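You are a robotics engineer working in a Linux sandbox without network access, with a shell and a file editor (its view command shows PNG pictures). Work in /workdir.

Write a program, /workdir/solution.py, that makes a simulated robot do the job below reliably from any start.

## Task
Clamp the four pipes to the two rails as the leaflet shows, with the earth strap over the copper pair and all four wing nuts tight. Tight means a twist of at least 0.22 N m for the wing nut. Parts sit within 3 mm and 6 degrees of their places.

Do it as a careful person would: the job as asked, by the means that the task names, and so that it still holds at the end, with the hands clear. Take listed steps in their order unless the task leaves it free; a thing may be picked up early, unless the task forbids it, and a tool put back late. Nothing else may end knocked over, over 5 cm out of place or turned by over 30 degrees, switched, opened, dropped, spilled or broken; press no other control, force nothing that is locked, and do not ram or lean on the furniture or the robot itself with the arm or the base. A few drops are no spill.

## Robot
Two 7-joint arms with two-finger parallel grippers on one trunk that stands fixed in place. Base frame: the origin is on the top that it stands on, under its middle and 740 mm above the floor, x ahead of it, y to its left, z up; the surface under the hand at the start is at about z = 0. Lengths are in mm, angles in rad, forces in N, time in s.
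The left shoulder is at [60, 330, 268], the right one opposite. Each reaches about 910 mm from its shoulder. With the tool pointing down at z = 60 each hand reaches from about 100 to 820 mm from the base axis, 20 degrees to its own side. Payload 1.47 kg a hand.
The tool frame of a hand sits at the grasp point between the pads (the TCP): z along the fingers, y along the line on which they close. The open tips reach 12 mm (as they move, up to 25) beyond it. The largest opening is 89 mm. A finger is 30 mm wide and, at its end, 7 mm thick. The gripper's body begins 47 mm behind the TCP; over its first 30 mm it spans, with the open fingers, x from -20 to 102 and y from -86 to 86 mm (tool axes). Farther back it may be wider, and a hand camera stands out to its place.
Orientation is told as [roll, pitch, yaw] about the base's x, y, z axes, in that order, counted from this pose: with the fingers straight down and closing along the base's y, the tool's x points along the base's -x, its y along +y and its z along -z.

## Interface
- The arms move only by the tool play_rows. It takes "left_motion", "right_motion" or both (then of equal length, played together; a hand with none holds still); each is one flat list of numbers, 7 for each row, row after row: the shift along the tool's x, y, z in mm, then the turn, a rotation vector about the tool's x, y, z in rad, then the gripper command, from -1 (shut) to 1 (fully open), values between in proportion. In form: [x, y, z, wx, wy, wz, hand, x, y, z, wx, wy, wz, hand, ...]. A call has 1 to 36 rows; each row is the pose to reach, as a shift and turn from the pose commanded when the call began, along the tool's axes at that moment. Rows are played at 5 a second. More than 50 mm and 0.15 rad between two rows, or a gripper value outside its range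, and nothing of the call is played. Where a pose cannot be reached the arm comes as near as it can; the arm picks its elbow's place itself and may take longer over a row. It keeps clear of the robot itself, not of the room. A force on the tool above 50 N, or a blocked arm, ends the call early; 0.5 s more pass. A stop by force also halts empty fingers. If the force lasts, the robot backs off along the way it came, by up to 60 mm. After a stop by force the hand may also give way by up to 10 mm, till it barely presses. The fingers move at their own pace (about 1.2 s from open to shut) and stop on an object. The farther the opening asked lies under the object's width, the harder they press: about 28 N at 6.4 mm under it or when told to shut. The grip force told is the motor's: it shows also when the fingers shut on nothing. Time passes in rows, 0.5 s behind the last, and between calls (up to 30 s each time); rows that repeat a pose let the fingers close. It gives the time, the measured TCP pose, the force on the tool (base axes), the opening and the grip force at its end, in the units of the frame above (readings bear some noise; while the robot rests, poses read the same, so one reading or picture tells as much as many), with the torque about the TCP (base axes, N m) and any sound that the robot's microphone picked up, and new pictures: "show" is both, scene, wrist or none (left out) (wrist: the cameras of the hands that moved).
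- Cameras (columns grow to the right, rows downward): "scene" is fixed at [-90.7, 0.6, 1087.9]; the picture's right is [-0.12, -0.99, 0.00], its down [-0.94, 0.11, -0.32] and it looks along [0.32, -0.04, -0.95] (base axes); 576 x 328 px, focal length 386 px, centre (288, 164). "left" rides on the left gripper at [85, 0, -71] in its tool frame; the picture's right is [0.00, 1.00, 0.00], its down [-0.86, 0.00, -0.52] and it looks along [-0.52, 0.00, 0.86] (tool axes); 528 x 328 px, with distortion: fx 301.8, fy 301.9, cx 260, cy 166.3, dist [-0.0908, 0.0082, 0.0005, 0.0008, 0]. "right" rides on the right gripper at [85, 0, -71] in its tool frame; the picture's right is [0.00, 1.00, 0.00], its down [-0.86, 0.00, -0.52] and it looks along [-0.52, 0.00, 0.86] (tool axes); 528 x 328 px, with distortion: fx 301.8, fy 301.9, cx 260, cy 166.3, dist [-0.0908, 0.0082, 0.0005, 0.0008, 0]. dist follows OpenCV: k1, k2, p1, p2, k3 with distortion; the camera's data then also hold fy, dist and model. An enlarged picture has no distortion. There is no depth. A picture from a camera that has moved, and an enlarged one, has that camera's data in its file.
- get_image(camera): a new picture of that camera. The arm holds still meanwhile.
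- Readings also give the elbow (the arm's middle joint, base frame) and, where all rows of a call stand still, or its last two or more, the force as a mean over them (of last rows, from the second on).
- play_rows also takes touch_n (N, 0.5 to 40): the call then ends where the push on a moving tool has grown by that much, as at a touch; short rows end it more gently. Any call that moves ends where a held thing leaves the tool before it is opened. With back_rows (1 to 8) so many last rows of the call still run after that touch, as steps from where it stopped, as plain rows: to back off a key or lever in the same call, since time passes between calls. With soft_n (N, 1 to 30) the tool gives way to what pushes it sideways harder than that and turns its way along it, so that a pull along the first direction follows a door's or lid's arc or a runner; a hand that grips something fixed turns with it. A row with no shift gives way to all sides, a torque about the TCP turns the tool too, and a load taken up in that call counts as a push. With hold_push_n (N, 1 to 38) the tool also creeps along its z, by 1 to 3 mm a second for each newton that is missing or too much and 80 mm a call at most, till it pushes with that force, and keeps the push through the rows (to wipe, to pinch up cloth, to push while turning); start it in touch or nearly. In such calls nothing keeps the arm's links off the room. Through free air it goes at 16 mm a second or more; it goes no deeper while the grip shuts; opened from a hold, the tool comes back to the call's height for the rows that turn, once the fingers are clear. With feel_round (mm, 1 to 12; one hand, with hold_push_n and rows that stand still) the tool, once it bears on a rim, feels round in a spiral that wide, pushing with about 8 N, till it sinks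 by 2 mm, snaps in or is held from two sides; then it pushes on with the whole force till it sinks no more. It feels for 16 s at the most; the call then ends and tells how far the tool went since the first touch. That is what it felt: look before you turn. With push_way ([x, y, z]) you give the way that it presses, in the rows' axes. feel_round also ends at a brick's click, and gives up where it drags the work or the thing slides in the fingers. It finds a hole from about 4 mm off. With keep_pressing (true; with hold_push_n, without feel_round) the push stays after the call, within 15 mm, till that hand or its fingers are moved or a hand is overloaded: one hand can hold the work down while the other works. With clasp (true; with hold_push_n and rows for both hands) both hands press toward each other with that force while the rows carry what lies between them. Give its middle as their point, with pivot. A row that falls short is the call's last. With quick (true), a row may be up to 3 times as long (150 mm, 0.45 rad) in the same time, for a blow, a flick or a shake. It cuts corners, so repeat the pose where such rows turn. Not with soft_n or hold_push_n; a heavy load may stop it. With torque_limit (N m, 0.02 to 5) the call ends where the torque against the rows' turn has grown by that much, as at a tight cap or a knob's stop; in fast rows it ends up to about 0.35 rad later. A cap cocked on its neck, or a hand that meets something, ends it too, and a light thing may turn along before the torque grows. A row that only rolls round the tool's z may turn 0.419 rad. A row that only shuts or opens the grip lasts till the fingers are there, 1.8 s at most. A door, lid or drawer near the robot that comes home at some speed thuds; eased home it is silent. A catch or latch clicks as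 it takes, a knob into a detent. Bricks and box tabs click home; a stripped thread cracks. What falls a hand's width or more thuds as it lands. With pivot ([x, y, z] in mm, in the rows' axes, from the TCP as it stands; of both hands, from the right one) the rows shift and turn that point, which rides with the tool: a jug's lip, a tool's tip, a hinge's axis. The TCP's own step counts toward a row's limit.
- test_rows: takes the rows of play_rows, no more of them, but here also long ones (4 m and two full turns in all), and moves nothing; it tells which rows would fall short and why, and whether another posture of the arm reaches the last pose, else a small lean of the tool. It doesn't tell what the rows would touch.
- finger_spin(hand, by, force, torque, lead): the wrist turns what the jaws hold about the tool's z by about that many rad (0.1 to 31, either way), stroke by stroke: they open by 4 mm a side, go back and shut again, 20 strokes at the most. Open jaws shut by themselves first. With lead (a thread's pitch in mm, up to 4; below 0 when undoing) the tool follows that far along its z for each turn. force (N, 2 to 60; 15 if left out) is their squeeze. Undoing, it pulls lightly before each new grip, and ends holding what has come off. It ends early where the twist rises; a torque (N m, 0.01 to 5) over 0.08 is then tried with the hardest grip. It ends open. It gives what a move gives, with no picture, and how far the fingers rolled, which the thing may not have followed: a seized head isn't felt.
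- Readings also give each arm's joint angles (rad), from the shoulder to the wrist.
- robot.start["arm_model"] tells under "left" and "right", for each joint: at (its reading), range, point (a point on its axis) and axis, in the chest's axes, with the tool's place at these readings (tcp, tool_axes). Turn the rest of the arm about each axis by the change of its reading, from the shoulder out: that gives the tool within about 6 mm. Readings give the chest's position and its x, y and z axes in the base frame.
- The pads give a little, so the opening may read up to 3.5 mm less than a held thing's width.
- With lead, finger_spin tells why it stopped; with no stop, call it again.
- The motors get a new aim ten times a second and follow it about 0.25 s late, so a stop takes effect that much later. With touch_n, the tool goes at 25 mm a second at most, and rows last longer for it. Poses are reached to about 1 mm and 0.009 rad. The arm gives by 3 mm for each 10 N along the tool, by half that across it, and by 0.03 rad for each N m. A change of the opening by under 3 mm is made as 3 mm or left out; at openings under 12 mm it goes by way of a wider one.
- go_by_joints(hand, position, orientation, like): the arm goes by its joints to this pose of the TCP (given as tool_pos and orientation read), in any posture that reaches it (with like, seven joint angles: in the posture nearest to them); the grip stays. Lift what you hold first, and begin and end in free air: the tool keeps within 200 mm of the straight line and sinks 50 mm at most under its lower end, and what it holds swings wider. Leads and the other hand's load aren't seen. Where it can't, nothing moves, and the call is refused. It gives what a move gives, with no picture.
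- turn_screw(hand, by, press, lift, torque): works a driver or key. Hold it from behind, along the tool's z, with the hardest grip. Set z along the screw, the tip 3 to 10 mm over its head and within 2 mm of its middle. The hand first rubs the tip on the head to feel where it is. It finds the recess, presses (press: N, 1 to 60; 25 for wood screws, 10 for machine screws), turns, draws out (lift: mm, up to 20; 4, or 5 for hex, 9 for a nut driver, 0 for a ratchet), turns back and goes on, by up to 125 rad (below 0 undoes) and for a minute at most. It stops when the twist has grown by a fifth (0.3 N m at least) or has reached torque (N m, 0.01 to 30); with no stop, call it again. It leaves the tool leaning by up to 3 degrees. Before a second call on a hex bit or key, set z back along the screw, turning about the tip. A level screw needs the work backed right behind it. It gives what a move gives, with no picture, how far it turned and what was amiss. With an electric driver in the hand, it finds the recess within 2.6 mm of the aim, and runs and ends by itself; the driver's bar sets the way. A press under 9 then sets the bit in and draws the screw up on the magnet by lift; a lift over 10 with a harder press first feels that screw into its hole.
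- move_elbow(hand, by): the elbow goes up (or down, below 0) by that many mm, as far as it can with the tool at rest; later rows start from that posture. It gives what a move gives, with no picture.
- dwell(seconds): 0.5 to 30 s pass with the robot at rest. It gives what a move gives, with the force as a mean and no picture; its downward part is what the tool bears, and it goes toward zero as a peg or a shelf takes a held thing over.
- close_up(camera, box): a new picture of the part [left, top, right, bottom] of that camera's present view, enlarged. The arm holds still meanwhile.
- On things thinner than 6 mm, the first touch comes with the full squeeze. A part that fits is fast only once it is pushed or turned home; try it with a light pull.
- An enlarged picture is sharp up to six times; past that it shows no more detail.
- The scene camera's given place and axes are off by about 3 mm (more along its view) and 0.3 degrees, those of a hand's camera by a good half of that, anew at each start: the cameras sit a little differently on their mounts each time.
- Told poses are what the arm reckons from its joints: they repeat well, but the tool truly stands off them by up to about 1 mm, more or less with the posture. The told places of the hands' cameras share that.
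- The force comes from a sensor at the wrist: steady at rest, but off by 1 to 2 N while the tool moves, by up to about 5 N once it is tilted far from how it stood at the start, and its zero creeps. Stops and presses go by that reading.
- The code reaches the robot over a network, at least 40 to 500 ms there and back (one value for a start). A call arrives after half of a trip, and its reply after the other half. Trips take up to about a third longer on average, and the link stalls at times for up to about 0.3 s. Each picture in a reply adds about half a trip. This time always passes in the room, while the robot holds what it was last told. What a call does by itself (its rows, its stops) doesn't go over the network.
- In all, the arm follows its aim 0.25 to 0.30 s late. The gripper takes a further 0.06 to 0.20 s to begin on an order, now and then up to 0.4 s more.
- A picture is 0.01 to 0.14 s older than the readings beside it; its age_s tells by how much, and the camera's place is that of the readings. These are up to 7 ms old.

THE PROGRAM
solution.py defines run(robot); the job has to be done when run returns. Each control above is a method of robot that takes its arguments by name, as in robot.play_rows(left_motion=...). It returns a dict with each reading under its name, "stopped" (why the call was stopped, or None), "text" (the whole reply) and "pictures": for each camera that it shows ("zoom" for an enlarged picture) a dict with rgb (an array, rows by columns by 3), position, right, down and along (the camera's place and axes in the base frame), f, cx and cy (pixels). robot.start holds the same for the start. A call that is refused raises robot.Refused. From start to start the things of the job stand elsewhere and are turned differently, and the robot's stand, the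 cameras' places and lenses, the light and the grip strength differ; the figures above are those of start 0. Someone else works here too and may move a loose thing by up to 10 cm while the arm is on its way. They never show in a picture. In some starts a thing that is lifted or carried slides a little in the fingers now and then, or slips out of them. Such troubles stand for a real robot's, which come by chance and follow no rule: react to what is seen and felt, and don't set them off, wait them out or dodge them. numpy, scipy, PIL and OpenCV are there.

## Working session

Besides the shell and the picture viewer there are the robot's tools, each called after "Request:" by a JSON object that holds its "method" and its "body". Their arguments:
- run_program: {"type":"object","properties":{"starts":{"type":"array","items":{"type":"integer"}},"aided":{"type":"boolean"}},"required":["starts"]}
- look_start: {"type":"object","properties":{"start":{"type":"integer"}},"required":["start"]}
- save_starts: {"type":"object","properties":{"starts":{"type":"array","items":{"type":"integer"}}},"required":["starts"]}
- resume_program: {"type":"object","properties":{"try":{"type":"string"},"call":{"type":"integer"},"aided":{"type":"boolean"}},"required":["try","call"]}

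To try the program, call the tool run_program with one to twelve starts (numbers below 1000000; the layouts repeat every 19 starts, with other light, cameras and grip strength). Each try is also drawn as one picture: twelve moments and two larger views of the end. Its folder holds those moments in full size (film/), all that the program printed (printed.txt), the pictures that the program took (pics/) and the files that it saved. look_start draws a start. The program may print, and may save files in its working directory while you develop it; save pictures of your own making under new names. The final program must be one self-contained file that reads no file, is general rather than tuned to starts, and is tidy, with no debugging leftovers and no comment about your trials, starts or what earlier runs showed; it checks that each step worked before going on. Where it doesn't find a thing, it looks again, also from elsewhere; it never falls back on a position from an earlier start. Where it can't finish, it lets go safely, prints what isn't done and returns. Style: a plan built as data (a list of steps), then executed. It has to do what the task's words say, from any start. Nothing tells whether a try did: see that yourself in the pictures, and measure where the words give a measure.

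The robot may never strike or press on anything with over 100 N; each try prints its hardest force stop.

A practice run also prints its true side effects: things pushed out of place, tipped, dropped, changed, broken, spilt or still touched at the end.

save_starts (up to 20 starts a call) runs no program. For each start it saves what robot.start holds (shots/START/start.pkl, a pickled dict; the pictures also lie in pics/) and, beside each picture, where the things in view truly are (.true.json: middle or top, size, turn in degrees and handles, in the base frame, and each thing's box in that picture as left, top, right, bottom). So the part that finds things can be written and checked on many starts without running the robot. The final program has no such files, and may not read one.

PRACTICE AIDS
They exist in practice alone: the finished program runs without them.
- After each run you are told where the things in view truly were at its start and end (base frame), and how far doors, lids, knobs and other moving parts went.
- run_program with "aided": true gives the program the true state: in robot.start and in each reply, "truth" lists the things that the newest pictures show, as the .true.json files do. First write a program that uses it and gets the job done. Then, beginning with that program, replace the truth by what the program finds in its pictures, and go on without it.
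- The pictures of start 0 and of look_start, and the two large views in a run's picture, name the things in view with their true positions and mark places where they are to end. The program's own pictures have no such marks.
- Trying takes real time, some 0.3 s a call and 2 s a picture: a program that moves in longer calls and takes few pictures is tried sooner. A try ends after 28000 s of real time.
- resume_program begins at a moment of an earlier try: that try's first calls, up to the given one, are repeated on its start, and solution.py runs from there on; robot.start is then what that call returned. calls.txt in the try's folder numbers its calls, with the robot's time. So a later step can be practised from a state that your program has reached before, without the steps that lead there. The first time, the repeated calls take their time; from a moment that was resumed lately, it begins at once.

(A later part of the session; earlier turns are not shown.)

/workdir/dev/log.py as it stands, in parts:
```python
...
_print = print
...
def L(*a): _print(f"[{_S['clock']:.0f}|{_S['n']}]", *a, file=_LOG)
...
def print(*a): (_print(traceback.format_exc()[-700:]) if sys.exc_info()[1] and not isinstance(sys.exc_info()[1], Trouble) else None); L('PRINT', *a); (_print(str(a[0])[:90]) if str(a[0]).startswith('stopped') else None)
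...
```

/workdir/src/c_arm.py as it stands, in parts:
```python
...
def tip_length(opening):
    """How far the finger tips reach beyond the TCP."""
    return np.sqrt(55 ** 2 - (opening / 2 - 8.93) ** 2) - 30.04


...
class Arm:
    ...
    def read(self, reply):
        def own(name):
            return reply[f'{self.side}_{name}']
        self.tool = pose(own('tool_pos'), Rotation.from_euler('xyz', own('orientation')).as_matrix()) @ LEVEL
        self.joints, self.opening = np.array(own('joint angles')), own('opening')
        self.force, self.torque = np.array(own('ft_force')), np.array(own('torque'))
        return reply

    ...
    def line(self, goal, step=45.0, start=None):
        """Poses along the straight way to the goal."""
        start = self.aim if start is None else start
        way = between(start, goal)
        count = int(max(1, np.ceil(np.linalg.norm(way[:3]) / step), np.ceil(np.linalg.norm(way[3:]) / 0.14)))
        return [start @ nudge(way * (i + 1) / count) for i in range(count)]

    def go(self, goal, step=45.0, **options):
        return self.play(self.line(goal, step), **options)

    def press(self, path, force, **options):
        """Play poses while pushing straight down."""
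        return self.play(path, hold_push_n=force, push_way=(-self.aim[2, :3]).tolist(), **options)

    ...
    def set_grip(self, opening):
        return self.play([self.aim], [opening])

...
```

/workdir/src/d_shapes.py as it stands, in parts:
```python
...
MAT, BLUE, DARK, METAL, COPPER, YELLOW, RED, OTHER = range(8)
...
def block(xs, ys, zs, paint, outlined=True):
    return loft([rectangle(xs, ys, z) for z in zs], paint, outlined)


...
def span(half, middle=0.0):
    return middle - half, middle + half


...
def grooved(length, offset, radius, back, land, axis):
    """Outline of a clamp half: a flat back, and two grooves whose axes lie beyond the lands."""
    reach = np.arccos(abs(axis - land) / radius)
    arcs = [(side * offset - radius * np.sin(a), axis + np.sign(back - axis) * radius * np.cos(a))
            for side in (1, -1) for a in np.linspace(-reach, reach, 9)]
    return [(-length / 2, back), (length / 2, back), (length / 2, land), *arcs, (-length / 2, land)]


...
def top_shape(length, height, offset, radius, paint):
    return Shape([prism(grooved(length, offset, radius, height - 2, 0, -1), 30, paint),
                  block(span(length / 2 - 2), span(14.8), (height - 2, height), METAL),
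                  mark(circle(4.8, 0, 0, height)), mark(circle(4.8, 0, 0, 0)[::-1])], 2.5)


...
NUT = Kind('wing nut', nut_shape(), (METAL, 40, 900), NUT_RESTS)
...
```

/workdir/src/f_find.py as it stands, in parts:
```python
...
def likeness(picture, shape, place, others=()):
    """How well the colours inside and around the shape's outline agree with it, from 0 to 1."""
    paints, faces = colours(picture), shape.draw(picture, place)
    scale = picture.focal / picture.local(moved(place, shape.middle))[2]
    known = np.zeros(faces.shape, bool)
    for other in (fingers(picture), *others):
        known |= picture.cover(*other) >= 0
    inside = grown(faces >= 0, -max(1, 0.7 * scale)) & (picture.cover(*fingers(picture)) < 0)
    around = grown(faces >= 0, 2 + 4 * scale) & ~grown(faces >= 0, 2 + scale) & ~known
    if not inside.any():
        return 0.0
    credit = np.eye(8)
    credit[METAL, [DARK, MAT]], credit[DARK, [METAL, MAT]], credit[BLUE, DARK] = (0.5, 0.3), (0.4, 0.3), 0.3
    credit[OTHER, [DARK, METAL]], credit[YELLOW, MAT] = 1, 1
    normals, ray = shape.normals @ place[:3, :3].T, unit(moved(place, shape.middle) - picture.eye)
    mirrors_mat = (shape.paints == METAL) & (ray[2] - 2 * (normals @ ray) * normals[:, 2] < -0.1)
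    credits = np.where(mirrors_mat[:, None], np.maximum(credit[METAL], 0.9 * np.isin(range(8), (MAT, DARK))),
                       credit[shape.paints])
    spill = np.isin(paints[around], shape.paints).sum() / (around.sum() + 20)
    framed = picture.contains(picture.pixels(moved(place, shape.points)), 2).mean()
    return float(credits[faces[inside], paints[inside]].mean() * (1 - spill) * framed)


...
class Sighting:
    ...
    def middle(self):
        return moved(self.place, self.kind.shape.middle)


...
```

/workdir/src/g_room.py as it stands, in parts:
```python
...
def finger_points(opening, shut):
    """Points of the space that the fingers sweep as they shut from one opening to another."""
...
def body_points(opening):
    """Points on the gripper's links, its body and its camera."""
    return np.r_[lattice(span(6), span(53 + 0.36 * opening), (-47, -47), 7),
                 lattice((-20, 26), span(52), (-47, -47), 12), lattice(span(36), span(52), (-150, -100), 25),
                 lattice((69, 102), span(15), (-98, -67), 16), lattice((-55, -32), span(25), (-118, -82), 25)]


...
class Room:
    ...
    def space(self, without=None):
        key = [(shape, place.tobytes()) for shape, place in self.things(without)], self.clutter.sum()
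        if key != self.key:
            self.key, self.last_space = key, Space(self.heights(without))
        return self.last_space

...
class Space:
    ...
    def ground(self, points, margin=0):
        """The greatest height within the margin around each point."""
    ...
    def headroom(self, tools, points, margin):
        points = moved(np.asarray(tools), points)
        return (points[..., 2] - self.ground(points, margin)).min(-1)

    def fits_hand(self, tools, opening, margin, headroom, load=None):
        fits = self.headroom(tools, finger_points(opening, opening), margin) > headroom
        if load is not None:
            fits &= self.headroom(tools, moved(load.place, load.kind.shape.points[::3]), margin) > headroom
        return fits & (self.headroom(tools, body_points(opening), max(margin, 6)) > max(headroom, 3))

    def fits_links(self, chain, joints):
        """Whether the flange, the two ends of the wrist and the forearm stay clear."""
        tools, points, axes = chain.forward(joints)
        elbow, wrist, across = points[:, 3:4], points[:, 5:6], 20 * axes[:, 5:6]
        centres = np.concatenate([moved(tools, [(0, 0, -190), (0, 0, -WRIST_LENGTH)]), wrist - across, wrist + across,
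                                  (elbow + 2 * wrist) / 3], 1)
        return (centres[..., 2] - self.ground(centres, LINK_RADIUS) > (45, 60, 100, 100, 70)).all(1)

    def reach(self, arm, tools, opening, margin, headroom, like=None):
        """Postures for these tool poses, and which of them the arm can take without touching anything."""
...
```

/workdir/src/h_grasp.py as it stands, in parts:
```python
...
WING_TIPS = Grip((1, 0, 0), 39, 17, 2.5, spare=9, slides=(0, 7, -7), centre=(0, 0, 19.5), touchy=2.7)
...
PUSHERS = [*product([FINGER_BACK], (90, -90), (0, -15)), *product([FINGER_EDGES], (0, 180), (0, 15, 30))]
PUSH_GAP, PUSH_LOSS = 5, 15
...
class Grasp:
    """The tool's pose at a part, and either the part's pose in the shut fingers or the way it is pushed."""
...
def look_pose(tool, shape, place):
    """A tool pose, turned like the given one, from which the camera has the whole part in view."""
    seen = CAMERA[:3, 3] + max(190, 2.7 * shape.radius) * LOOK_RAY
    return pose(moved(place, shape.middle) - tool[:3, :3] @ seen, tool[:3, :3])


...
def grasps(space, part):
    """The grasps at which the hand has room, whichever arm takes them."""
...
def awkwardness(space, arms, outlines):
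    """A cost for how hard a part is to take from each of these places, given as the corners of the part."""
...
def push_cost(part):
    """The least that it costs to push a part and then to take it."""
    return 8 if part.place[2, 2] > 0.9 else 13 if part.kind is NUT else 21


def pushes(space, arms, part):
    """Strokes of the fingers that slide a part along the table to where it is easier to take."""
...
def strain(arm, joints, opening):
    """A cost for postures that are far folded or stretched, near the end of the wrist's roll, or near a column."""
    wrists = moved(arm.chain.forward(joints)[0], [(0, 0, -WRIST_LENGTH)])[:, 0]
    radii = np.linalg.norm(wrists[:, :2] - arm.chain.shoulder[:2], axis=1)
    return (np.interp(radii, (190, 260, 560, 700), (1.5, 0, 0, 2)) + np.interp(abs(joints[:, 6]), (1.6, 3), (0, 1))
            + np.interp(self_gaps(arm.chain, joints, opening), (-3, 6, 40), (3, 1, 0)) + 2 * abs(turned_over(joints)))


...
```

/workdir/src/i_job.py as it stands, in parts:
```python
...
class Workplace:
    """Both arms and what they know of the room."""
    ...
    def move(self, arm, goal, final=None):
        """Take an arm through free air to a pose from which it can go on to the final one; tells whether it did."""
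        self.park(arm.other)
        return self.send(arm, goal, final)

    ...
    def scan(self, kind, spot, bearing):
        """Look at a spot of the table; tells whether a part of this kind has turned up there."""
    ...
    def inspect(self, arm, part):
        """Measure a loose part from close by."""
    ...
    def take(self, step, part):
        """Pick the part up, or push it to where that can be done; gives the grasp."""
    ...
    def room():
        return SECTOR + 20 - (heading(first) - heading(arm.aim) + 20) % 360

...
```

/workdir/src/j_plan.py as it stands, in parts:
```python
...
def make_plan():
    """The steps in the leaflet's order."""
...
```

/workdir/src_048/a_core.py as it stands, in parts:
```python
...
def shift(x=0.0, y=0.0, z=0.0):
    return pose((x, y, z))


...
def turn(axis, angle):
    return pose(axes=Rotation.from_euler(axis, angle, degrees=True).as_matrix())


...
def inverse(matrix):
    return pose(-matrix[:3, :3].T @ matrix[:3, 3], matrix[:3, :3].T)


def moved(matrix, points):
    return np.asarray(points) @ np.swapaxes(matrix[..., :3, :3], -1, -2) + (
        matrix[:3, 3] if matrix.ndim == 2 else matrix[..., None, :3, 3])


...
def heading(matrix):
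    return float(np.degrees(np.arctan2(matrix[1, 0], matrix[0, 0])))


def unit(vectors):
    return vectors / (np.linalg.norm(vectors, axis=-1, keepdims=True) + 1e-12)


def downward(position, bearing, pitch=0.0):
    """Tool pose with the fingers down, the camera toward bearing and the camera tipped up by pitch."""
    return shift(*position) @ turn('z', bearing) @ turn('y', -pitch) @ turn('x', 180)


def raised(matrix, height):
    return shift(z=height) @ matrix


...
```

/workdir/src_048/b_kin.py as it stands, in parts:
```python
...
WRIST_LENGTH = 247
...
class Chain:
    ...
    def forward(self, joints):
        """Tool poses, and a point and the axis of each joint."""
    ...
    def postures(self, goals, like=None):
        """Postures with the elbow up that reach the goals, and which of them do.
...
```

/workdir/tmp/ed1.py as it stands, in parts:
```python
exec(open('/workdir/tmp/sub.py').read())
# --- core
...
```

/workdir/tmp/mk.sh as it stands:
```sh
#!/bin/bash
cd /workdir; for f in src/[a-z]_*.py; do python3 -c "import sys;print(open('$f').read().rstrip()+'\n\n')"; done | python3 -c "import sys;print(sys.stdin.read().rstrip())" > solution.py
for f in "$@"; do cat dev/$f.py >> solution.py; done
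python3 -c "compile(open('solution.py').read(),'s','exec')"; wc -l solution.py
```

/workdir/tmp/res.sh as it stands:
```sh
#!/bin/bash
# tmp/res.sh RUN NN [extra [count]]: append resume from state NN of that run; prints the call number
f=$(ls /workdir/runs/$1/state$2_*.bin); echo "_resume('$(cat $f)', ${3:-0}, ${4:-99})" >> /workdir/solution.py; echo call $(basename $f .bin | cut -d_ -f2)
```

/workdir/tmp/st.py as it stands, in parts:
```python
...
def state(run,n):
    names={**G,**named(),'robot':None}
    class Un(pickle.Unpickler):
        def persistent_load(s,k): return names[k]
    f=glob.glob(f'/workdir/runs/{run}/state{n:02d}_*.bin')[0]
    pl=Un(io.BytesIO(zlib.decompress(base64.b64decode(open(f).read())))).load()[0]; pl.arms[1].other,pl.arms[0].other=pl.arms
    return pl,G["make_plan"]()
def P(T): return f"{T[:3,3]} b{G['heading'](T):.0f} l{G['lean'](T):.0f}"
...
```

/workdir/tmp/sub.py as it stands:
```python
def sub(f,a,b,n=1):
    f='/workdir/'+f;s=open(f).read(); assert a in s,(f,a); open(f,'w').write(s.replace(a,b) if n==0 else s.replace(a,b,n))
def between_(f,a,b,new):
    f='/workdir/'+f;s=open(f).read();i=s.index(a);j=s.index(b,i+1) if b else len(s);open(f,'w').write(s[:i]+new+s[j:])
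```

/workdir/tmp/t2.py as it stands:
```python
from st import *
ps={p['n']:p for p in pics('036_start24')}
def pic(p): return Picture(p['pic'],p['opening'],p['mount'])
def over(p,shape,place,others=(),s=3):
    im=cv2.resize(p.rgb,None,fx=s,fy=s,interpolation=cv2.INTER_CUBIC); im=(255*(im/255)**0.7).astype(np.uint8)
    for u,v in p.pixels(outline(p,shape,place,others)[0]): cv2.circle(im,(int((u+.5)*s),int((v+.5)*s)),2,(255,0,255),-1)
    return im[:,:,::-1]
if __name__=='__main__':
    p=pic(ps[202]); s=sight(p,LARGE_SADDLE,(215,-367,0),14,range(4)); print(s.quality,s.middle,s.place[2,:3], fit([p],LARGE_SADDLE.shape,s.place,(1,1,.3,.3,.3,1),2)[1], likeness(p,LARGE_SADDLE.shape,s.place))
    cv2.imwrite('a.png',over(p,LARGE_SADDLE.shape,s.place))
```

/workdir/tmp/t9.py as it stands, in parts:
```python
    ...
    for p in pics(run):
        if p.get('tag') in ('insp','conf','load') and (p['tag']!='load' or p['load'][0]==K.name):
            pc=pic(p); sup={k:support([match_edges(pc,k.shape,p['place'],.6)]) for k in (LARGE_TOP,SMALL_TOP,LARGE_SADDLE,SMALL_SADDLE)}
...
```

```bash
cd /workdir/tmp && sed -i "s/p\['load'\]\[0\]==K.name/(p['load'] or ' ')[0]==K.name/" t9.py; python3 t9.py L & python3 t9.py S > o1.txt; wait; cat o1.txt
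```

```text
46
[0.894, 0.769]
[0.943, 0.862]
{'length': 94.5, 'height': 26, 'offset': 25.5, 'radius': 16.3, 'thick': 3, 'axis': -0.5, 'inset': 2, 'w': 29.5, 'wp': 14.8, 'hole': 4.8} [0.957, 0.982]
{'length': 94.0, 'height': 25.75, 'offset': 25.5, 'radius': 16.3, 'thick': 2.75, 'axis': -0.5, 'inset': 2, 'w': 29.25, 'wp': 14.8, 'hole': 4.55} [0.97, 1.02]
38
[0.875, 0.744]
[0.911, 0.788]
{'length': 74.5, 'height': 20.5, 'offset': 20.5, 'radius': 11.3, 'thick': 3, 'axis': -0.5, 'inset': 2, 'w': 29.5, 'wp': 14.8, 'hole': 4.8} [0.907, 0.887]
{'length': 74.75, 'height': 20.5, 'offset': 20.5, 'radius': 11.05, 'thick': 2.5, 'axis': -0.25, 'inset': 2, 'w': 29.5, 'wp': 14.8, 'hole': 4.55} [0.927, 0.908]
```

```bash
cd /workdir && python3 - <<'E'
exec(open('/workdir/tmp/sub.py').read())
sub('src/d_shapes.py',"""grooved(length, offset, radius, height - 2, 0, -1), 30, paint),
                  block(span(length / 2 - 2), span(14.8), (height - 2, height), METAL),""","""grooved(length, offset, radius, height - 2.8, 0, -0.5), 30, paint),
                  block(span(length / 2 - 2), span(14.8), (height - 2.8, height), METAL),""")
sub('src/f_find.py',"(0.5, 0.3), (0.4, 0.3), 0.3","(0.5, 0.3), (0.6, 0.3), 0.3")
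E
cat > dev/e17.py <<'E'

def _run(robot):
    plan = make_plan(); place = Workplace(robot, [s.kind for s in plan if s.fetch])
    part = min(place.room.loose, key=lambda p: np.linalg.norm(p.middle[:2] - NEAR)); arm = place.arms[SIDE]
    home = np.array(HOME)
    for k, (flip, tilt, force) in enumerate(CONF):
        way = unit(np.r_[home - part.middle[:2], 0]) if np.linalg.norm(home - part.middle[:2]) > 25 else turn('z', 70 * k)[:3, 0]
        bearing = np.degrees(np.arctan2(way[1], way[0]))
        for fl in (flip, flip + 180):
            axes = turn('z', bearing) @ turn('y', tilt) @ downward((0, 0, 0), fl)
            tips = moved(axes, finger_points(0, 0)); low = tips[tips[:, 2] < tips[:, 2].min() + .5].mean(0)
            tool = shift(*(moved(part.place, (0, 0, 5)) * (1, 1, 0) + (0, 0, 16) - low)) @ axes
            arm.set_grip(40)
            if place.room.space(without=part).reach(arm, tool, 0, 0, .5)[1][0] and place.move(arm, look_pose(tool, NUT.shape, part.place), tool): break
        else: L('skip'); continue
        place.inspect(arm, part); before = part.middle; yaw0 = heading(part.place)
        tool = shift(*(moved(part.place, (0, 0, 5)) * (1, 1, 0) + (0, 0, 16) - low - 1.5 * way)) @ axes
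        arm.set_grip(0); arm.go(raised(tool, 15)); arm.go(raised(tool, -6), 3, touch_n=2); z = arm.tool[2, 3] - tool[2, 3] + 16
        arm.press(arm.line(shift(*(60 * way)) @ arm.aim, 4), force); z2 = arm.tool[2, 3] - tool[2, 3] + 16; F = arm.force
        arm.go(raised(arm.aim, 60)); arm.set_grip(50)
        place.room.loose.remove(part); old = list(place.room.loose)
        place.scan(NUT, before + 40 * way, None)
        part = min((p for p in place.room.loose if p.kind is NUT), key=lambda p: np.linalg.norm(p.middle - before - 40 * way))
        d = part.middle - before
        _print(flip, tilt, force, f'yaw rel {(yaw0 - bearing) % 360:.0f} z {z:.1f} {z2:.1f} F{F} along {d @ way:.0f} aside {np.cross(way, d)[2]:.0f} turned {(heading(part.place) - yaw0 + 180) % 360 - 180:.0f} up {part.place[2,2]:.1f}')
NEAR, HOME, SIDE = (143, 127), (200, 60), 0
CONF = [(90, 20, 3), (90, 35, 3), (90, 35, 6), (0, 20, 3), (0, 35, 3), (0, 35, 6), (90, 50, 3), (0, 50, 3), (90, 0, 3), (0, 35, 1.5)]
E
tmp/mk.sh log e17; tmp/res.sh 050_start11 00; grep survey runs/050_start11/log.txt | cut -c1-700
```

```text
2370 solution.py
call 61
[100|61] survey cold pipe [342. 455.] 0.96; earth strap [198. 351.] 0.86; hot pipe [342. 405.] 0.89; large saddle [120. -76.] 0.90; large saddle [ 219. -117.] 0.84; large top [ 377. -175.] 0.90; large top [495. -98.] 0.85; small saddle [ 43. 152.] 0.97; small saddle [308.   4.] 0.92; small top [ 216. -287.] 0.81; small top [413. -73.] 0.75; waste pipe [341. 569.] 0.98; waste pipe [342. 508.] 0.96; wing nut [171. 493.] 0.96; wing nut [476. 109.] 0.88; wing nut [140. 128.] 0.85; wing nut [463. 340.] 0.81; wing nut [275. 855.] 0.36; wing nut [216. 818.] 0.36; wing nut [214. 945.] 0.34; wing nut [ 214. -418.] 0.33; wing nut [346. 878.] 0.32; wing nut [214. 877.] 0.31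; wing nut [341. 820.] 0.31; 
```

```bash
cd /workdir && sed -i 's/(143, 127), (200, 60)/(143, 127), (150, 50)/' dev/e17.py && tmp/mk.sh log e17; tmp/res.sh 050_start11 00
```

```text
2370 solution.py
call 61
```

Request:
{"method": "resume_program", "body": {"try": "050_start11", "call": 61}}

```text
start 11: the program ran to its end; ended at 454 s after 161 calls; force stops 0; side effects: none; picture: runs/051_start11/film.png
truly, at the start (base frame, mm): small clamp top middle [216.0, -286.0, 11.0], turned 44.0 degrees; hot copper pipe middle [340.0, 403.0, 17.0], turned -90.0 degrees; small clamp saddle middle [308.0, 5.0, 11.0], turned -33.0 degrees; small clamp top middle [413.0, -72.0, 11.0], turned -53.0 degrees; cold copper pipe middle [340.0, 453.0, 17.0], turned -90.0 degrees; large clamp saddle middle [120.0, -75.0, 14.0], turned 45.0 degrees; large clamp top middle [378.0, -174.0, 13.0], turned -41.0 degrees; waste pipe middle [340.0, 508.0, 22.0], turned -90.0 degrees; large clamp saddle middle [219.0, -116.0, 14.0], turned -62.0 degrees; large clamp top middle [495.0, -96.0, 13.0], turned -104.0 degrees; waste pipe middle [340.0, 569.0, 22.0], turned -90.0 degrees; earth strap middle [201.0, 350.0, 10.0], turned 86.0 degrees; wing nut middle [170.0, 492.0, 7.0], turned 36.0 degrees; wing nut middle [467.0, 338.0, 7.0], turned 95.0 degrees; wing nut middle [479.0, 108.0, 7.0], turned 112.0 degrees; wing nut middle [143.0, 127.0, 7.0], turned 95.0 degrees
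truly, at the end (base frame, mm): small clamp saddle middle [46.0, 151.0, 11.0], turned 160.0 degrees; hot copper pipe middle [340.0, 403.0, 17.0], turned -90.0 degrees; small clamp saddle middle [308.0, 5.0, 11.0], turned -33.0 degrees; small clamp top middle [413.0, -72.0, 11.0], turned -53.0 degrees; cold copper pipe middle [340.0, 453.0, 17.0], turned -90.0 degrees; large clamp saddle middle [120.0, -75.0, 14.0], turned 45.0 degrees; large clamp top middle [378.0, -174.0, 13.0], turned -41.0 degrees; waste pipe middle [340.0, 508.0, 22.0], turned -90.0 degrees; large clamp saddle middle [219.0, -116.0, 14.0], turned -62.0 degrees; large clamp top middle [495.0, -96.0, 13.0], turned -104.0 degrees; waste pipe middle [340.0, 569.0, 22.0], turned -90.0 degrees; wing nut middle [467.0, 338.0, 7.0], turned 95.0 degrees; wing nut middle [479.0, 108.0, 7.0], turned 112.0 degrees; wing nut middle [165.0, 123.0, 6.0], turned 109.0 degrees
90 20 3 yaw rel 178 z 14.6 5.3 F[0.1 0.3 0.3] along 4 aside 6 turned 2 up -0.2
90 35 3 yaw rel 186 z 15.5 5.5 F[-0.1  0.4  0.3] along 4 aside 1 turned 2 up -0.2
90 35 6 yaw rel 189 z 13.8 -1.6 F[-0.5  5.1  8.7] along 2 aside 2 turned 2 up -0.2
0 20 3 yaw rel 191 z 15.1 4.2 F[-0.1  0.3  0.2] along 0 aside 2 turned -0 up -0.2
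0 35 3 yaw rel 192 z 15.6 7.2 F[-0.2  0.   0.2] along 3 aside 5 turned 4 up -0.2
0 35 6 yaw rel 200 z 15.7 -0.5 F[0.2 2.3 4.7] along 3 aside 3 turned 1 up -0.2
90 50 3 yaw rel 202 z 15.2 6.2 F[-0.4  0.2  0.6] along 1 aside 1 turned 1 up -0.2
0 50 3 yaw rel 205 z 15.8 8.1 F[-0.5  0.3  0.6] along 1 aside 3 turned -0 up -0.2
0 35 1.5 yaw rel 208 z 15.8 11.8 F[-0.4 -0.1  0.4] along 1 aside 1 turned 1 up -0.2
end 453.3 222
```

```bash
cd /workdir && sed -i 's/arm.press(arm.line(shift(\*(60 \* way)) @ arm.aim, 4), force)/arm.press([arm.aim] * 12 + arm.line(shift(*(48 * way)) @ arm.aim, 2), force)/; s/^CONF.*/CONF = [(90, 20, 4), (90, 35, 8), (0, 20, 4), (0, 35, 8), (0, 0, 4), (0, 10, 8), (90, 8, 8)]/' dev/e17.py && tmp/mk.sh log e17; tmp/res.sh 050_start11 00
```

```text
2370 solution.py
call 61
```

Request:
{"method": "resume_program", "body": {"try": "050_start11", "call": 61}}

```text
start 11: the program ran to its end; ended at 330 s after 100 calls; force stops 0; side effects: none; picture: runs/052_start11/film.png
truly, at the start (base frame, mm): small clamp top middle [216.0, -286.0, 11.0], turned 44.0 degrees; hot copper pipe middle [340.0, 403.0, 17.0], turned -90.0 degrees; small clamp saddle middle [308.0, 5.0, 11.0], turned -33.0 degrees; small clamp top middle [413.0, -72.0, 11.0], turned -53.0 degrees; cold copper pipe middle [340.0, 453.0, 17.0], turned -90.0 degrees; large clamp saddle middle [120.0, -75.0, 14.0], turned 45.0 degrees; large clamp top middle [378.0, -174.0, 13.0], turned -41.0 degrees; waste pipe middle [340.0, 508.0, 22.0], turned -90.0 degrees; large clamp saddle middle [219.0, -116.0, 14.0], turned -62.0 degrees; large clamp top middle [495.0, -96.0, 13.0], turned -104.0 degrees; waste pipe middle [340.0, 569.0, 22.0], turned -90.0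 degrees; earth strap middle [201.0, 350.0, 10.0], turned 86.0 degrees; wing nut middle [170.0, 492.0, 7.0], turned 36.0 degrees; wing nut middle [467.0, 338.0, 7.0], turned 95.0 degrees; wing nut middle [479.0, 108.0, 7.0], turned 112.0 degrees; wing nut middle [143.0, 127.0, 7.0], turned 95.0 degrees
truly, at the end (base frame, mm): small clamp saddle middle [46.0, 151.0, 11.0], turned 160.0 degrees; small clamp top middle [216.0, -286.0, 11.0], turned 44.0 degrees; small clamp saddle middle [308.0, 5.0, 11.0], turned -33.0 degrees; small clamp top middle [413.0, -72.0, 11.0], turned -53.0 degrees; large clamp saddle middle [120.0, -75.0, 14.0], turned 45.0 degrees; large clamp top middle [378.0, -174.0, 13.0], turned -41.0 degrees; large clamp saddle middle [219.0, -116.0, 14.0], turned -62.0 degrees; large clamp top middle [495.0, -96.0, 13.0], turned -104.0 degrees; earth strap middle [201.0, 350.0, 10.0], turned 86.0 degrees; wing nut middle [467.0, 338.0, 7.0], turned 95.0 degrees; wing nut middle [479.0, 108.0, 7.0], turned 112.0 degrees; wing nut middle [154.0, 60.0, 11.0], turned 130.0 degrees
90 20 4 yaw rel 178 z 14.5 -1.1 F[-1.8  4.5  8.1] along 5 aside 6 turned 1 up -0.2
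90 35 8 yaw rel 186 z 15.6 -1.6 F[0.7 5.5 9.2] along 3 aside 5 turned 4 up -0.2
0 20 4 yaw rel 193 z 12.1 11.2 F[0.3 1.7 2.2] along 52 aside -2 turned -0 up -0.2
0 0 4 yaw rel 178 z 16.1 14.5 F[-0.2  0.1  0. ] along 6 aside 7 turned 1 up -0.2
0 10 8 yaw rel 109 z 17.1 13.9 F[-0.2  0.  -0.1] along 18 aside 1 turned -2 up -0.2
90 8 8 yaw rel 241 z 14.3 -0.0 F[2.4 3.6 7.3] along 20 aside -3 turned 30 up 1.0
end 329.7 161
```

```bash
cd /workdir && for r in runs/050_start{5,13,14,16,17,18} runs/046_start{0,4,8,9} runs/042_start7; do echo "== $r"; grep -E "PICK wing|PUSH|shut on|can't be pushed|met something" $r/log.txt | grep -v "w 4 " | cut -c1-140 | sed 's/wing nut//; s/  */ /g'; done 2>&1 | head -90
```

```text
== runs/050_start5
[318|225] PICK left w 21 [447.4 3.7 28.9] b-4 l0 cost 24.1 relay
[325|230] PRINT room beside the plate: the fingers shut on 16 mm instead of 21 mm
[349|244] PUSH right [447.9 -0.4 6.5] [447.5 -36.5 28.9] b-1 l0 by [ 0.6 55. 0. ] cost 38.0
[376|260] PUSH left [448.6 11.3 6.5] [446.9 43.7 28.9] b3 l0 by [ 10.2 -184.7 0. ] cost 19.0
[684|523] PICK right w 39 [ 443.7 -170.3 27.1] b-107 l10 cost 11.1 relay
[940|646] PICK right w 39 [141. 167.9 24.7] b-61 l0 cost 7.4 relay
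[1180|762] PICK left w 39 [ 27.2 171.1 24.7] b-144 l0 cost 11.0 relay
[1422|873] PUSH left [ 83.9 414.2 6.6] [ 53.6 428.7 29.6] b79 l45 by [162.1 -30.7 0. ] cost 28.5
[1457|893] PICK left w 39 [235.9 409.7 25.6] b15 l0 cost 17.7 relay
[1491|919] PICK left w 39 [328.4 560.8 27.1] b-47 l10 cost 12.6 relay
== runs/050_start13
[241|175] PUSH large saddle left [239.4 40.3 12.5] [305.6 24.7 28.2] b-103 l0 by [-82.7 19.5 0. ] cost 10.3
[294|215] PICK left w 39 [463.8 39.6 27.2] b51 l0 cost 6.8 relay
[331|238] PICK left w 39 [464.1 314.8 27.2] b-130 l0 cost 8.3 relay
[366|259] PUSH left [175.6 300.6 6.5] [185.2 333.1 30.3] b73 l30 by [ -56.5 -186.6 0. ] cost 23.4
[1088|700] PICK left w 39 [304.6 -73.4 24.7] b-18 l0 cost 6.2 relay
[1309|799] PICK right w 39 [124.8 111.7 25.4] b-126 l0 cost 14.1 relay
[1339|818] PICK right w 39 [310.8 -43.2 27.1] b144 l10 cost 12.8 relay
== runs/050_start14
[309|199] PUSH right [ 453.4 -159.7 6.5] [ 445.1 -125.1 30.9] b-167 l15 by [ 29.1 -121.6 0. ] cost 20.4
[333|211] PUSH right [ 495.4 -260.6 6. ] [ 497.1 -226.7 26.4] b87 l0 by [ -4.1 -84.9 0. ] cost 17.6
[357|223] PICK right w 39 [ 493.5 -345.3 24.7] b-78 l0 cost 14.0 relay
[1018|600] PICK left w 39 [196. -44.8 24.7] b-118 l0 cost 7.0 relay
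[1263|701] PICK right w 39 [ 429.5 -403.6 27.1] b56 l10 cost 10.9 relay
[1589|892] PICK left w 39 [ 105.9 -185.9 24.7] b67 l0 cost 15.0 relay
[1621|911] PICK left w 39 [473. 4.4 24.7] b-143 l0 cost 9.0 relay
== runs/050_start16
[246|187] PICK right w 39 [ 475.8 -383.4 24.7] b-140 l0 cost 6.7 relay
[289|214] PICK right w 39 [ 476. -274.8 24.7] b114 l0 cost 6.3 relay
[386|289] PICK right w 39 [ 205.9 -279.8 27.1] b-19 l10 cost 13.0 relay
[573|434] PRINT small top on the far rail: the fingers shut on 0 mm instead of 30 mm
[963|670] PICK right w 39 [ 106.2 -453.8 29.3] b-80 l30 cost 13.7 relay
== runs/050_start17
[225|177] PUSH right [ 227.7 -515.2 6.6] [ 225.2 -482.8 31.9] b-170 l15 by [ 17.5 -103.5 0. ] cost 17.5
[259|196] PICK left w 39 [ 212.4 -294.3 27.1] b4 l10 cost 18.8 relay
[556|469] PICK right w 39 [ 218.1 -614.2 27.1] b-105 l10 cost 10.8 relay
[809|597] PICK right w 39 [ 69.9 -742.6 24.7] b-156 l0 cost 6.2 relay
[1010|692] PICK left w 39 [312.7 83.9 24.7] b-149 l0 cost 6.8 relay
[1241|792] PICK left w 39 [ 142.3 -217.8 27.1] b85 l10 cost 10.0 relay
== runs/050_start18
[208|133] PRINT large saddle on the near rail: the fingers shut on 0 mm instead of 30 mm
[313|211] PICK left w 39 [191.6 -97.6 24.7] b-113 l0 cost 6.2 relay
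[356|239] PICK right w 39 [267.8 -39.4 27.1] b79 l10 cost 10.8 relay
[1167|688] PUSH right [ 117.8 -446.4 6.3] [ 80. -452.9 30.2] b-87 l30 by [194.8 9.2 0. ] cost 19.4
[1228|719] PICK right w 39 [ 158.5 -443.6 28.7] b-116 l45 cost 17.4 relay
[1236|724] PRINT on the near large top: the fingers shut on 10 mm instead of 39 mm
[1251|730] PUSH right [ 159.3 -420.1 6.4] [ 171.4 -389.6 30.2] b-13 l30 by [ -45.5 -189.6 0. ] cost 19.2
[1281|743] PICK right w 39 [ 116.8 -606. 27.1] b-139 l10 cost 11.0 relay
[1597|934] PUSH right [ 35.5 -465.1 6.4] [ 2.2 -445.8 30.2] b-127 l30 by [ 147.7 -111.4 0. ] cost 18.0
[1619|946] PUSH right [ 54.9 -468.8 6.4] [ 19. -455.6 30.2] b-117 l30 by [173.4 -89.2 0. ] cost 17.9
[1659|969] PICK right w 39 [ 93.1 -459.6 27.1] b-89 l10 cost 21.6 relay
[1705|996] PICK right w 39 [ 315.2 -499.2 24.7] b-119 l0 cost 8.9 relay
== runs/046_start0
[280|196] PICK left w 39 [419.3 165.1 28.6] b102 l20 cost 11.9 relay
[319|223] PICK left w 31.7 [454.4 25.6 28.4] b-8 l0 cost 20.0 relay
[327|228] PRINT room beside the plate: the fingers shut on 16 mm instead of 32 mm
[350|242] PUSH right [445.4 22.1 6.7] [445.9 -11.1 28.8] b1 l0 by [-0.8 55. 0. ] cost 38.0
[368|252] PRINT room beside the plate: the can't be pushed that way
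[394|265] PICK right w 21 [455.2 27.4 28.1] b170 l10 cost 33.7 relay
[402|270] PRINT room beside the plate: the fingers shut on 16 mm instead of 21 mm
[424|283] PICK left w 21 [453.2 29.2 28.1] b-167 l10 cost 38.7 relay
[911|615] PICK left w 39 [569.5 331.9 24.7] b20 l0 cost 6.8 relay
[1138|729] PUSH left [82.8 -9. 6.7] [ 63.1 -36.2 28.9] b-41 l15 by [49.3 56.5 0. ] cost 15.0
[1178|748] PICK left w 39 [112.3 12.9 24.7] b-129 l0 cost 6.7 relay
[1414|852] PUSH right [ 29.6 -236.4 6.2] [ -1. -227.7 32.5] b-4 l47 by [194.5 -14.6 0. ] cost 26.7
== runs/046_start4
[279|192] PICK right w 39 [181.6 128. 24.7] b-28 l0 cost 6.3 relay
[318|217] PICK left w 39 [471. 262.9 27.3] b69 l0 cost 6.6 relay
[1034|654] PICK left w 39 [177.3 442.8 27.1] b-158 l10 cost 15.5 relay
[1306|798] PICK right w 31.7 [ 74.7 226.1 29.1] b-45 l20 cost 24.5 relay
[1342|821] PICK left w 39 [330.8 -51.1 24.7] b4 l0 cost 9.0 relay
== runs/046_start8
[600|463] PICK left w 39 [147.8 -80. 24.7] b-132 l0 cost 6.1 relay
[850|563] PUSH right [ 86.1 -75.9 6.4] [ 61.3 -102.5 29.6] b47 l15 by [51.1 54.9 0. ] cost 14.4
[893|583] PICK right w 39 [130.6 -27.1 24.7] b105 l0 cost 6.9 relay
[1153|705] PICK right w 39 [ 88.9 -447.8 28.6] b-123 l20 cost 15.9 relay
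[1434|827] PICK left w 21 [ 50.9 -218.7 29.4] b52 l45 cost 28.5 relay
[1441|832] PRINT on the far large top: the fingers shut on 14 mm instead of 21 mm
[1463|844] PUSH right [ 37.8 -227.3 6.2] [ 4.2 -236.8 34.2] b-160 l41 by [136.4 49.1 0. ] cost 28.4
[1519|868] PUSH left [ 79.3 -189.9 6.4] [ 55.7 -221.3 29.6] b53 l15 by [ 93.3 123.8 0. ] cost 16.2
[1540|880] PICK left w 39 [180.1 -75.3 24.7] b15 l0 cost 6.7 relay
== runs/046_start9
[287|216] PICK left w 39 [474.3 227.9 24.7] b98 l0 cost 6.5 relay
[337|267] PICK right w 39 [195.6 222.9 27.1] b-83 l10 cost 9.8 relay
[1012|710] PICK right w 39 [415. -91.3 24.7] b140 l0 cost 6.4 relay
[1066|747] PICK left w 39 [337.6 -22.4 24.7] b-139 l0 cost 8.9 relay
[1292|847] PICK right w 39 [128.3 248.4 28.6] b-72 l20 cost 19.7 relay
[1320|868] PICK right w 39 [317.8 -42. 24.7] b106 l0 cost 8.9 relay
== runs/042_start7
```

```bash
cd /workdir/tmp && cat > t10.py <<'E'
from st import *
def terms(chain,joints,opening):
    tools, points, _ = chain.forward(joints)
    balls = np.array([(80, 0, -89, 97), *((0, side * opening / 2, tip_length(opening) - 18, 126) for side in (1, -1)),
                      *((0, side * (45 + 0.3 * opening), -60, 91) for side in (1, -1))])
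    (x, y, z), (ahead, aside, _) = np.moveaxis(moved(tools, balls[:, :3]), -1, 0), chain.shoulder
    hand = np.linalg.norm([x - ahead, np.abs(y) - abs(aside), np.minimum(0, z - 110)], axis=0) - balls[:, 3]
    own = np.linalg.norm(moved(tools, [(0, 0, -WRIST_LENGTH)])[:, 0, :2] - (ahead, aside), axis=1) - 155
    other = np.linalg.norm(points[:, 5, :2] - (ahead, -aside), axis=1) - 193
    return np.c_[hand[:,0],hand[:,1:3].min(1),hand[:,3:].min(1),own,other]
def why(place,xy,move=(0,0),both=True):
    part=min(place.room.loose,key=lambda p:np.linalg.norm(p.middle[:2]-xy)); part.place=shift(*move)@part.place; space=place.room.space(without=part)
    print(part.kind.name,part.middle,'yaw',round(heading(part.place)))
    for name,opts in (('grasp',[g for g in grasps(space,part) if g.grip is WING_TIPS]),('push',pushes(space,place.arms,part))):
        for arm in place.arms:
            if not opts: continue
            T=np.array([o.tool for o in opts]); J,r=arm.chain.postures(T)
            g=np.array([terms(arm.chain,J[i:i+1],o.grip.opening)[0] for i,o in enumerate(opts)]); l=space.fits_links(arm.chain,J)
            ok=r&l&(g.min(1)>-3)
            back=np.array([all(space.fits_hand((o.tool@shift(z=-b))[None],o.grip.opening,0,.5)[0] for b in (0,12,30,55)) for o in opts])
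            look=np.array([ok[i] and space.reach(arm,look_pose(o.tool,part.kind.shape,part.place),o.grip.opening,6,8,J[i:i+1])[1][0] for i,o in enumerate(opts)])
            end=np.array([ok[i] and space.reach(arm,shift(*o.push)@o.tool,o.grip.opening,0,.5,J[i:i+1])[1][0] for i,o in enumerate(opts)])
            print(' ',name,arm.side,'n',len(opts),'ik',r.sum(),'links',(r&l).sum(),'terms ok',(g[r&l]>-3).sum(0),'gap',ok.sum(),'back',(ok&back).sum(),'look',look.sum(),'end',end.sum(),'all',(back&look&end).sum())
            for i in sorted(np.flatnonzero(ok),key=lambda i:opts[i].cost)[:5]: o=opts[i]; print('      ',o.grip.width,P(o.tool),round(o.cost,1),np.round(o.push)[:2],g[i].round(),int(back[i]),int(look[i]),int(end[i]))
if __name__=='__main__':
    for run,n,xy,mv in (('050_start1',4,(157,305),(2.5,1)),('050_start1',20,(157,305),(2.5,1)),('050_start15',4,(233,-389),(2.5,2.2))):
        print(run,n); why(state(run,n)[0],xy,mv)
E
python3 t10.py
```

```text
050_start1 4
wing nut [159.5 306.2   6.8] yaw -8
  grasp left n 38 ik 38 links 32 terms ok [32  0  0  4 32] gap 0 back 0 look 0 end 0 all 0
  grasp right n 38 ik 14 links 10 terms ok [10  0  0 10  4] gap 0 back 0 look 0 end 0 all 0
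  push left n 60 ik 56 links 29 terms ok [28 16 24 29 29] gap 12 back 9 look 9 end 8 all 4
       0 [153.1 342.4  30.5] b-172 l47 29.5 [ 40. -97.] [  1.  -3.  55. 112. 584.] 1 1 0
       15 [158.5 281.1  34.3] b-98 l41 38.7 [ 16. 114.] [ 66.   1.   1.  84. 511.] 1 1 1
       15 [158.5 281.1  34.3] b82 l41 40.7 [13. 94.] [ 76.   1.   1.  84. 511.] 1 1 1
       0 [166.6 273.4  29. ] b7 l15 49.8 [-13. 104.] [114.  22.  28.  22. 414.] 1 0 1
       15 [154.5 275.7  35.9] b-113 l52 53.4 [21. 51.] [ 82.  -3.  28. 137. 473.] 0 1 1
  push right n 60 ik 31 links 31 terms ok [30 14 18 31 23] gap 9 back 9 look 3 end 1 all 1
       0 [136.2 273.9  30.4] b-34 l21 33.3 [34. 43.] [ 99.   0.  24. 369.  21.] 1 0 0
       15 [165.2 274.6  33.4] b97 l33 52.0 [-13. 104.] [ 50.  10.   6. 555.  15.] 1 0 0
       15 [165.2 274.6  33.4] b-83 l33 52.0 [-13. 104.] [ 92.  10.   6. 555.  15.] 1 0 0
       0 [177.5 274.4  30.3] b22 l30 57.4 [-51. 125.] [130.  28.  40. 536.  25.] 1 0 0
       0 [175.9 269.8  29.8] b-154 l21 73.3 [-21.  51.] [ 34.  28.  32. 445.  24.] 1 1 0
050_start1 20
wing nut [159.5 306.2   6.8] yaw -8
  grasp left n 38 ik 38 links 32 terms ok [32  0  0  4 32] gap 0 back 0 look 0 end 0 all 0
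  grasp right n 38 ik 14 links 10 terms ok [10  0  0 10  4] gap 0 back 0 look 0 end 0 all 0
  push left n 53 ik 52 links 25 terms ok [25 21 13 25 25] gap 9 back 9 look 1 end 1 all 1
       15 [175.7 335.3  29.4] b-113 l15 28.4 [ -76. -180.] [ 34.  12.  -3.  21. 458.] 1 0 0
       15 [175.7 335.3  29.4] b67 l15 28.4 [ -76. -180.] [ 85.  12.  -3.  21. 457.] 1 0 0
       0 [153.1 342.4  30.5] b-172 l47 31.8 [ 25. -60.] [  1.  -3.  55. 112. 584.] 1 1 1
       15 [167.5 272.   29.4] b97 l15 59.9 [-7. 55.] [ 26.  17.   7.  23. 412.] 1 0 0
       15 [167.5 272.   29.4] b-83 l15 59.9 [-7. 55.] [ 97.  17.   7.  23. 413.] 1 0 0
  push right n 53 ik 37 links 37 terms ok [37 28 21 37 21] gap 12 back 10 look 12 end 6 all 6
       15 [145.8 274.2  30.4] b67 l30 24.1 [ 76. 180.] [ 61.  -2.  -1. 436.  24.] 1 1 0
       15 [145.8 274.2  30.4] b-113 l30 24.1 [ 76. 180.] [ 78.  -2.  -1. 436.  24.] 1 1 0
       15 [163.7 338.3  30.4] b-98 l30 25.2 [ -27. -193.] [ 60.  -1.   0. 535.  10.] 1 1 1
       15 [163.7 338.3  30.4] b82 l30 25.2 [ -27. -193.] [ 81.  -1.   0. 535.  10.] 1 1 1
       15 [155.  275.4  30.4] b82 l30 26.6 [ 27. 193.] [ 54.   4.   7. 472.  25.] 0 1 0
050_start15 4
wing nut [ 233.6 -390.     6.8] yaw 25
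  push left n 4 ik 4 links 4 terms ok [4 4 4 4 0] gap 0 back 0 look 0 end 0 all 0
  push right n 4 ik 4 links 4 terms ok [4 4 4 4 4] gap 4 back 4 look 4 end 4 all 4
       0 [ 236.4 -357.7   28.6] b-5 l0 28.7 [ -15. -174.] [161.  73.  91.  23. 523.] 1 1 1
       0 [ 236.4 -357.7   28.6] b175 l0 28.7 [ -15. -174.] [  2.  73.  91.  23. 522.] 1 1 1
       0 [ 236.7 -354.5   29.6] b-5 l15 29.5 [ -15. -174.] [161.  72.  91.  31. 437.] 1 1 1
       0 [ 236.7 -354.5   29.6] b175 l15 29.5 [ -15. -174.] [  2.  72.  91.  31. 437.] 1 1 1
```

```bash
cd /workdir && python3 - <<'E'
exec(open('/workdir/tmp/sub.py').read())
between_('src/h_grasp.py','def pushes(space','def strain(','''def pushers(height):
    """Ways to set the fingers against a part of this height that lies ahead along x; with their grips and costs."""
    for (grip, flip, ahead), aside in product(PUSHERS, range(-45, 46, 15)):
        axes = turn('y', ahead) @ turn('x', aside) @ downward((0, 0, 0), flip)
        x, y, z = moved(axes, finger_points(grip.width, grip.width)).T
        front, side = x[z < z.min() + height + 3].max(), y[z < z.min() + 7].mean()
        for off in (0, 6, -6) if not aside else (0, -4 * np.sign(aside)):
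            cost = (ahead / 17) ** 2 + abs(aside) / 10 + abs(off) / 2
            yield grip, shift(-PUSH_GAP - front, off - side, 1.5 - z.min()) @ axes, cost


def pushes(space, arms, part):
    """Strokes of the fingers that slide a part along the table to where it is easier to take."""
    corners = moved(part.place, part.kind.shape.points[::2])
    bottom, height = corners[:, 2].min(), np.ptp(corners[:, 2])
    lengths, settings, found = np.arange(0, 191, 10), list(pushers(height)), []
    for bearing in heading(part.place) + np.arange(0, 360, 15):
        frame = shift(*part.middle[:2]) @ turn('z', bearing)
        slides = lengths[:, None] * frame[:3, 0]
        sunk = (space.ground(corners + slides[:, None]) > corners[:, 2] + 1).mean(1)
        free = np.cumprod(sunk < sunk[0] + 0.02) > 0
        awkward = awkwardness(space, arms, corners + np.maximum(0, lengths - PUSH_LOSS)[:, None, None] * frame[:3, 0])
        astray = np.max([awkwardness(space, arms, corners + (slides + side * frame[:3, 1])[:, None]) for side in (20, -20)], 0)
        costs = (push_cost(part) + awkward + 10 * (awkward > awkward[0] - 3) + lengths / 150
                 + np.maximum.accumulate((astray - awkward[0]).clip(0) * (lengths > 10)) / 4)
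        costs = np.where(lengths < 40, np.inf, costs)[free]
        rear = frame @ shift(moved(inverse(frame), corners)[:, 0].min(), 0, bottom)
        for grip, setting, cost in settings if np.isfinite(costs).any() else ():
            tool, tips = rear @ setting, finger_points(grip.width, grip.width)
            if space.headroom(tool, tips, 2) < 1.5 - 0.3 * height:
                continue
            path = np.array([shift(*slide) @ tool for slide in slides[free]])
            lifts = np.maximum.accumulate(np.maximum(0, 1.5 - space.headroom(path, tips, 2)))
            able = (lifts < 0.3 * height) & (space.headroom(path, body_points(grip.width), 6) > 3)
            totals = np.where(np.cumprod(able), costs + lifts / 2 + cost, np.inf)
            found += [Grasp(grip, raised(tool, lifts[i]), None, totals[i], slides[i] + PUSH_GAP * frame[:3, 0])
                      for i in {totals[:count].argmin() for count in (6, 11, 20)} if np.isfinite(totals[i])]
    return found


''')
E
cd tmp; time python3 t10.py | cut -c1-150
```

```text
050_start1 4
wing nut [159.5 306.2   6.8] yaw -8
  grasp left n 38 ik 38 links 32 terms ok [32  0  0  4 32] gap 0 back 0 look 0 end 0 all 0
  grasp right n 38 ik 14 links 10 terms ok [10  0  0 10  4] gap 0 back 0 look 0 end 0 all 0
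  push left n 352 ik 335 links 167 terms ok [165 115 133 167 167] gap 83 back 75 look 49 end 37 all 24
       0 [153.7 338.8  29. ] b22 l15 27.7 [ 40. -97.] [ 96.   1.  19.   2. 520.] 1 0 0
       0 [153.1 342.4  30.5] b-172 l47 29.5 [ 40. -97.] [  1.  -3.  55. 112. 584.] 1 1 0
       0 [156.8 343.9  30.5] b-172 l47 31.5 [ 40. -97.] [  5.  -0.  59. 116. 587.] 1 1 1
       15 [158.5 281.1  34.3] b-98 l41 38.7 [ 16. 114.] [ 66.   1.   1.  84. 511.] 1 1 1
       15 [158.5 281.1  34.3] b-98 l41 39.8 [ 14. 104.] [ 66.   1.   1.  84. 511.] 1 1 1
  push right n 352 ik 222 links 217 terms ok [215 127 150 217 147] gap 68 back 66 look 36 end 9 all 9
       0 [136.2 273.9  30.4] b-34 l21 33.3 [34. 43.] [ 99.   0.  24. 369.  21.] 1 0 0
       0 [139.4 271.5  30.4] b-34 l21 35.3 [34. 43.] [103.   3.  28. 367.  23.] 1 0 0
       15 [159.  274.8  30.4] b82 l30 37.6 [ 16. 114.] [ 58.   6.  10. 473.  29.] 1 1 0
       15 [159.  274.8  30.4] b-98 l30 37.6 [ 16. 114.] [ 96.   6.  10. 473.  29.] 1 1 0
       15 [161.4 277.4  33.4] b82 l33 38.4 [ 16. 114.] [ 68.   5.   5. 531.  25.] 1 0 0
050_start1 20
wing nut [159.5 306.2   6.8] yaw -8
  grasp left n 38 ik 38 links 32 terms ok [32  0  0  4 32] gap 0 back 0 look 0 end 0 all 0
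  grasp right n 38 ik 14 links 10 terms ok [10  0  0 10  4] gap 0 back 0 look 0 end 0 all 0
  push left n 285 ik 280 links 172 terms ok [172 150  76 172 172] gap 54 back 54 look 5 end 17 all 3
       0 [153.7 338.8  29. ] b22 l15 26.6 [ 36. -88.] [ 96.   1.  19.   2. 520.] 1 0 1
       15 [162.8 274.3  29.4] b82 l15 27.1 [ 27. 193.] [ 41.  12.  -3.  23. 392.] 1 0 0
       15 [162.8 274.3  29.4] b-98 l15 27.1 [ 27. 193.] [ 83.  12.  -3.  23. 392.] 1 0 1
       15 [175.7 335.3  29.4] b-113 l15 28.4 [ -76. -180.] [ 34.  12.  -3.  21. 458.] 1 0 0
       15 [175.7 335.3  29.4] b67 l15 28.4 [ -76. -180.] [ 85.  12.  -3.  21. 457.] 1 0 0
  push right n 285 ik 198 links 196 terms ok [196 161  83 196  80] gap 38 back 32 look 34 end 20 all 18
       15 [145.8 274.2  30.4] b67 l30 24.1 [ 76. 180.] [ 61.  -2.  -1. 436.  24.] 1 1 0
       15 [145.8 274.2  30.4] b-113 l30 24.1 [ 76. 180.] [ 78.  -2.  -1. 436.  24.] 1 1 0
       15 [163.7 338.3  30.4] b-98 l30 25.2 [ -27. -193.] [ 60.  -1.   0. 535.  10.] 1 1 1
       15 [163.7 338.3  30.4] b82 l30 25.2 [ -27. -193.] [ 81.  -1.   0. 535.  10.] 1 1 1
       15 [155.  275.4  30.4] b82 l30 26.6 [ 27. 193.] [ 54.   4.   7. 472.  25.] 0 1 0
050_start15 4
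wing nut [ 233.6 -390.     6.8] yaw 25
  push left n 34 ik 28 links 23 terms ok [19 23 23 23  0] gap 0 back 0 look 0 end 0 all 0
  push right n 34 ik 34 links 27 terms ok [23 27 27 21 27] gap 17 back 17 look 17 end 12 all 12
       0 [ 236.4 -357.7   28.6] b-5 l0 28.7 [ -15. -174.] [161.  73.  91.  23. 523.] 1 1 1
       0 [ 236.4 -357.7   28.6] b175 l0 28.7 [ -15. -174.] [  2.  73.  91.  23. 522.] 1 1 1
       0 [ 236.7 -354.5   29.6] b-5 l15 29.5 [ -15. -174.] [161.  72.  91.  31. 437.] 1 1 1
       0 [ 236.7 -354.5   29.6] b175 l15 29.5 [ -15. -174.] [  2.  72.  91.  31. 437.] 1 1 1
       0 [ 236.4 -357.7   28.6] b-5 l0 40.4 [  -9. -105.] [161.  73.  91.  23. 523.] 1 1 1
real	0m5.194s
user	0m5.334s
sys	0m0.052s
```

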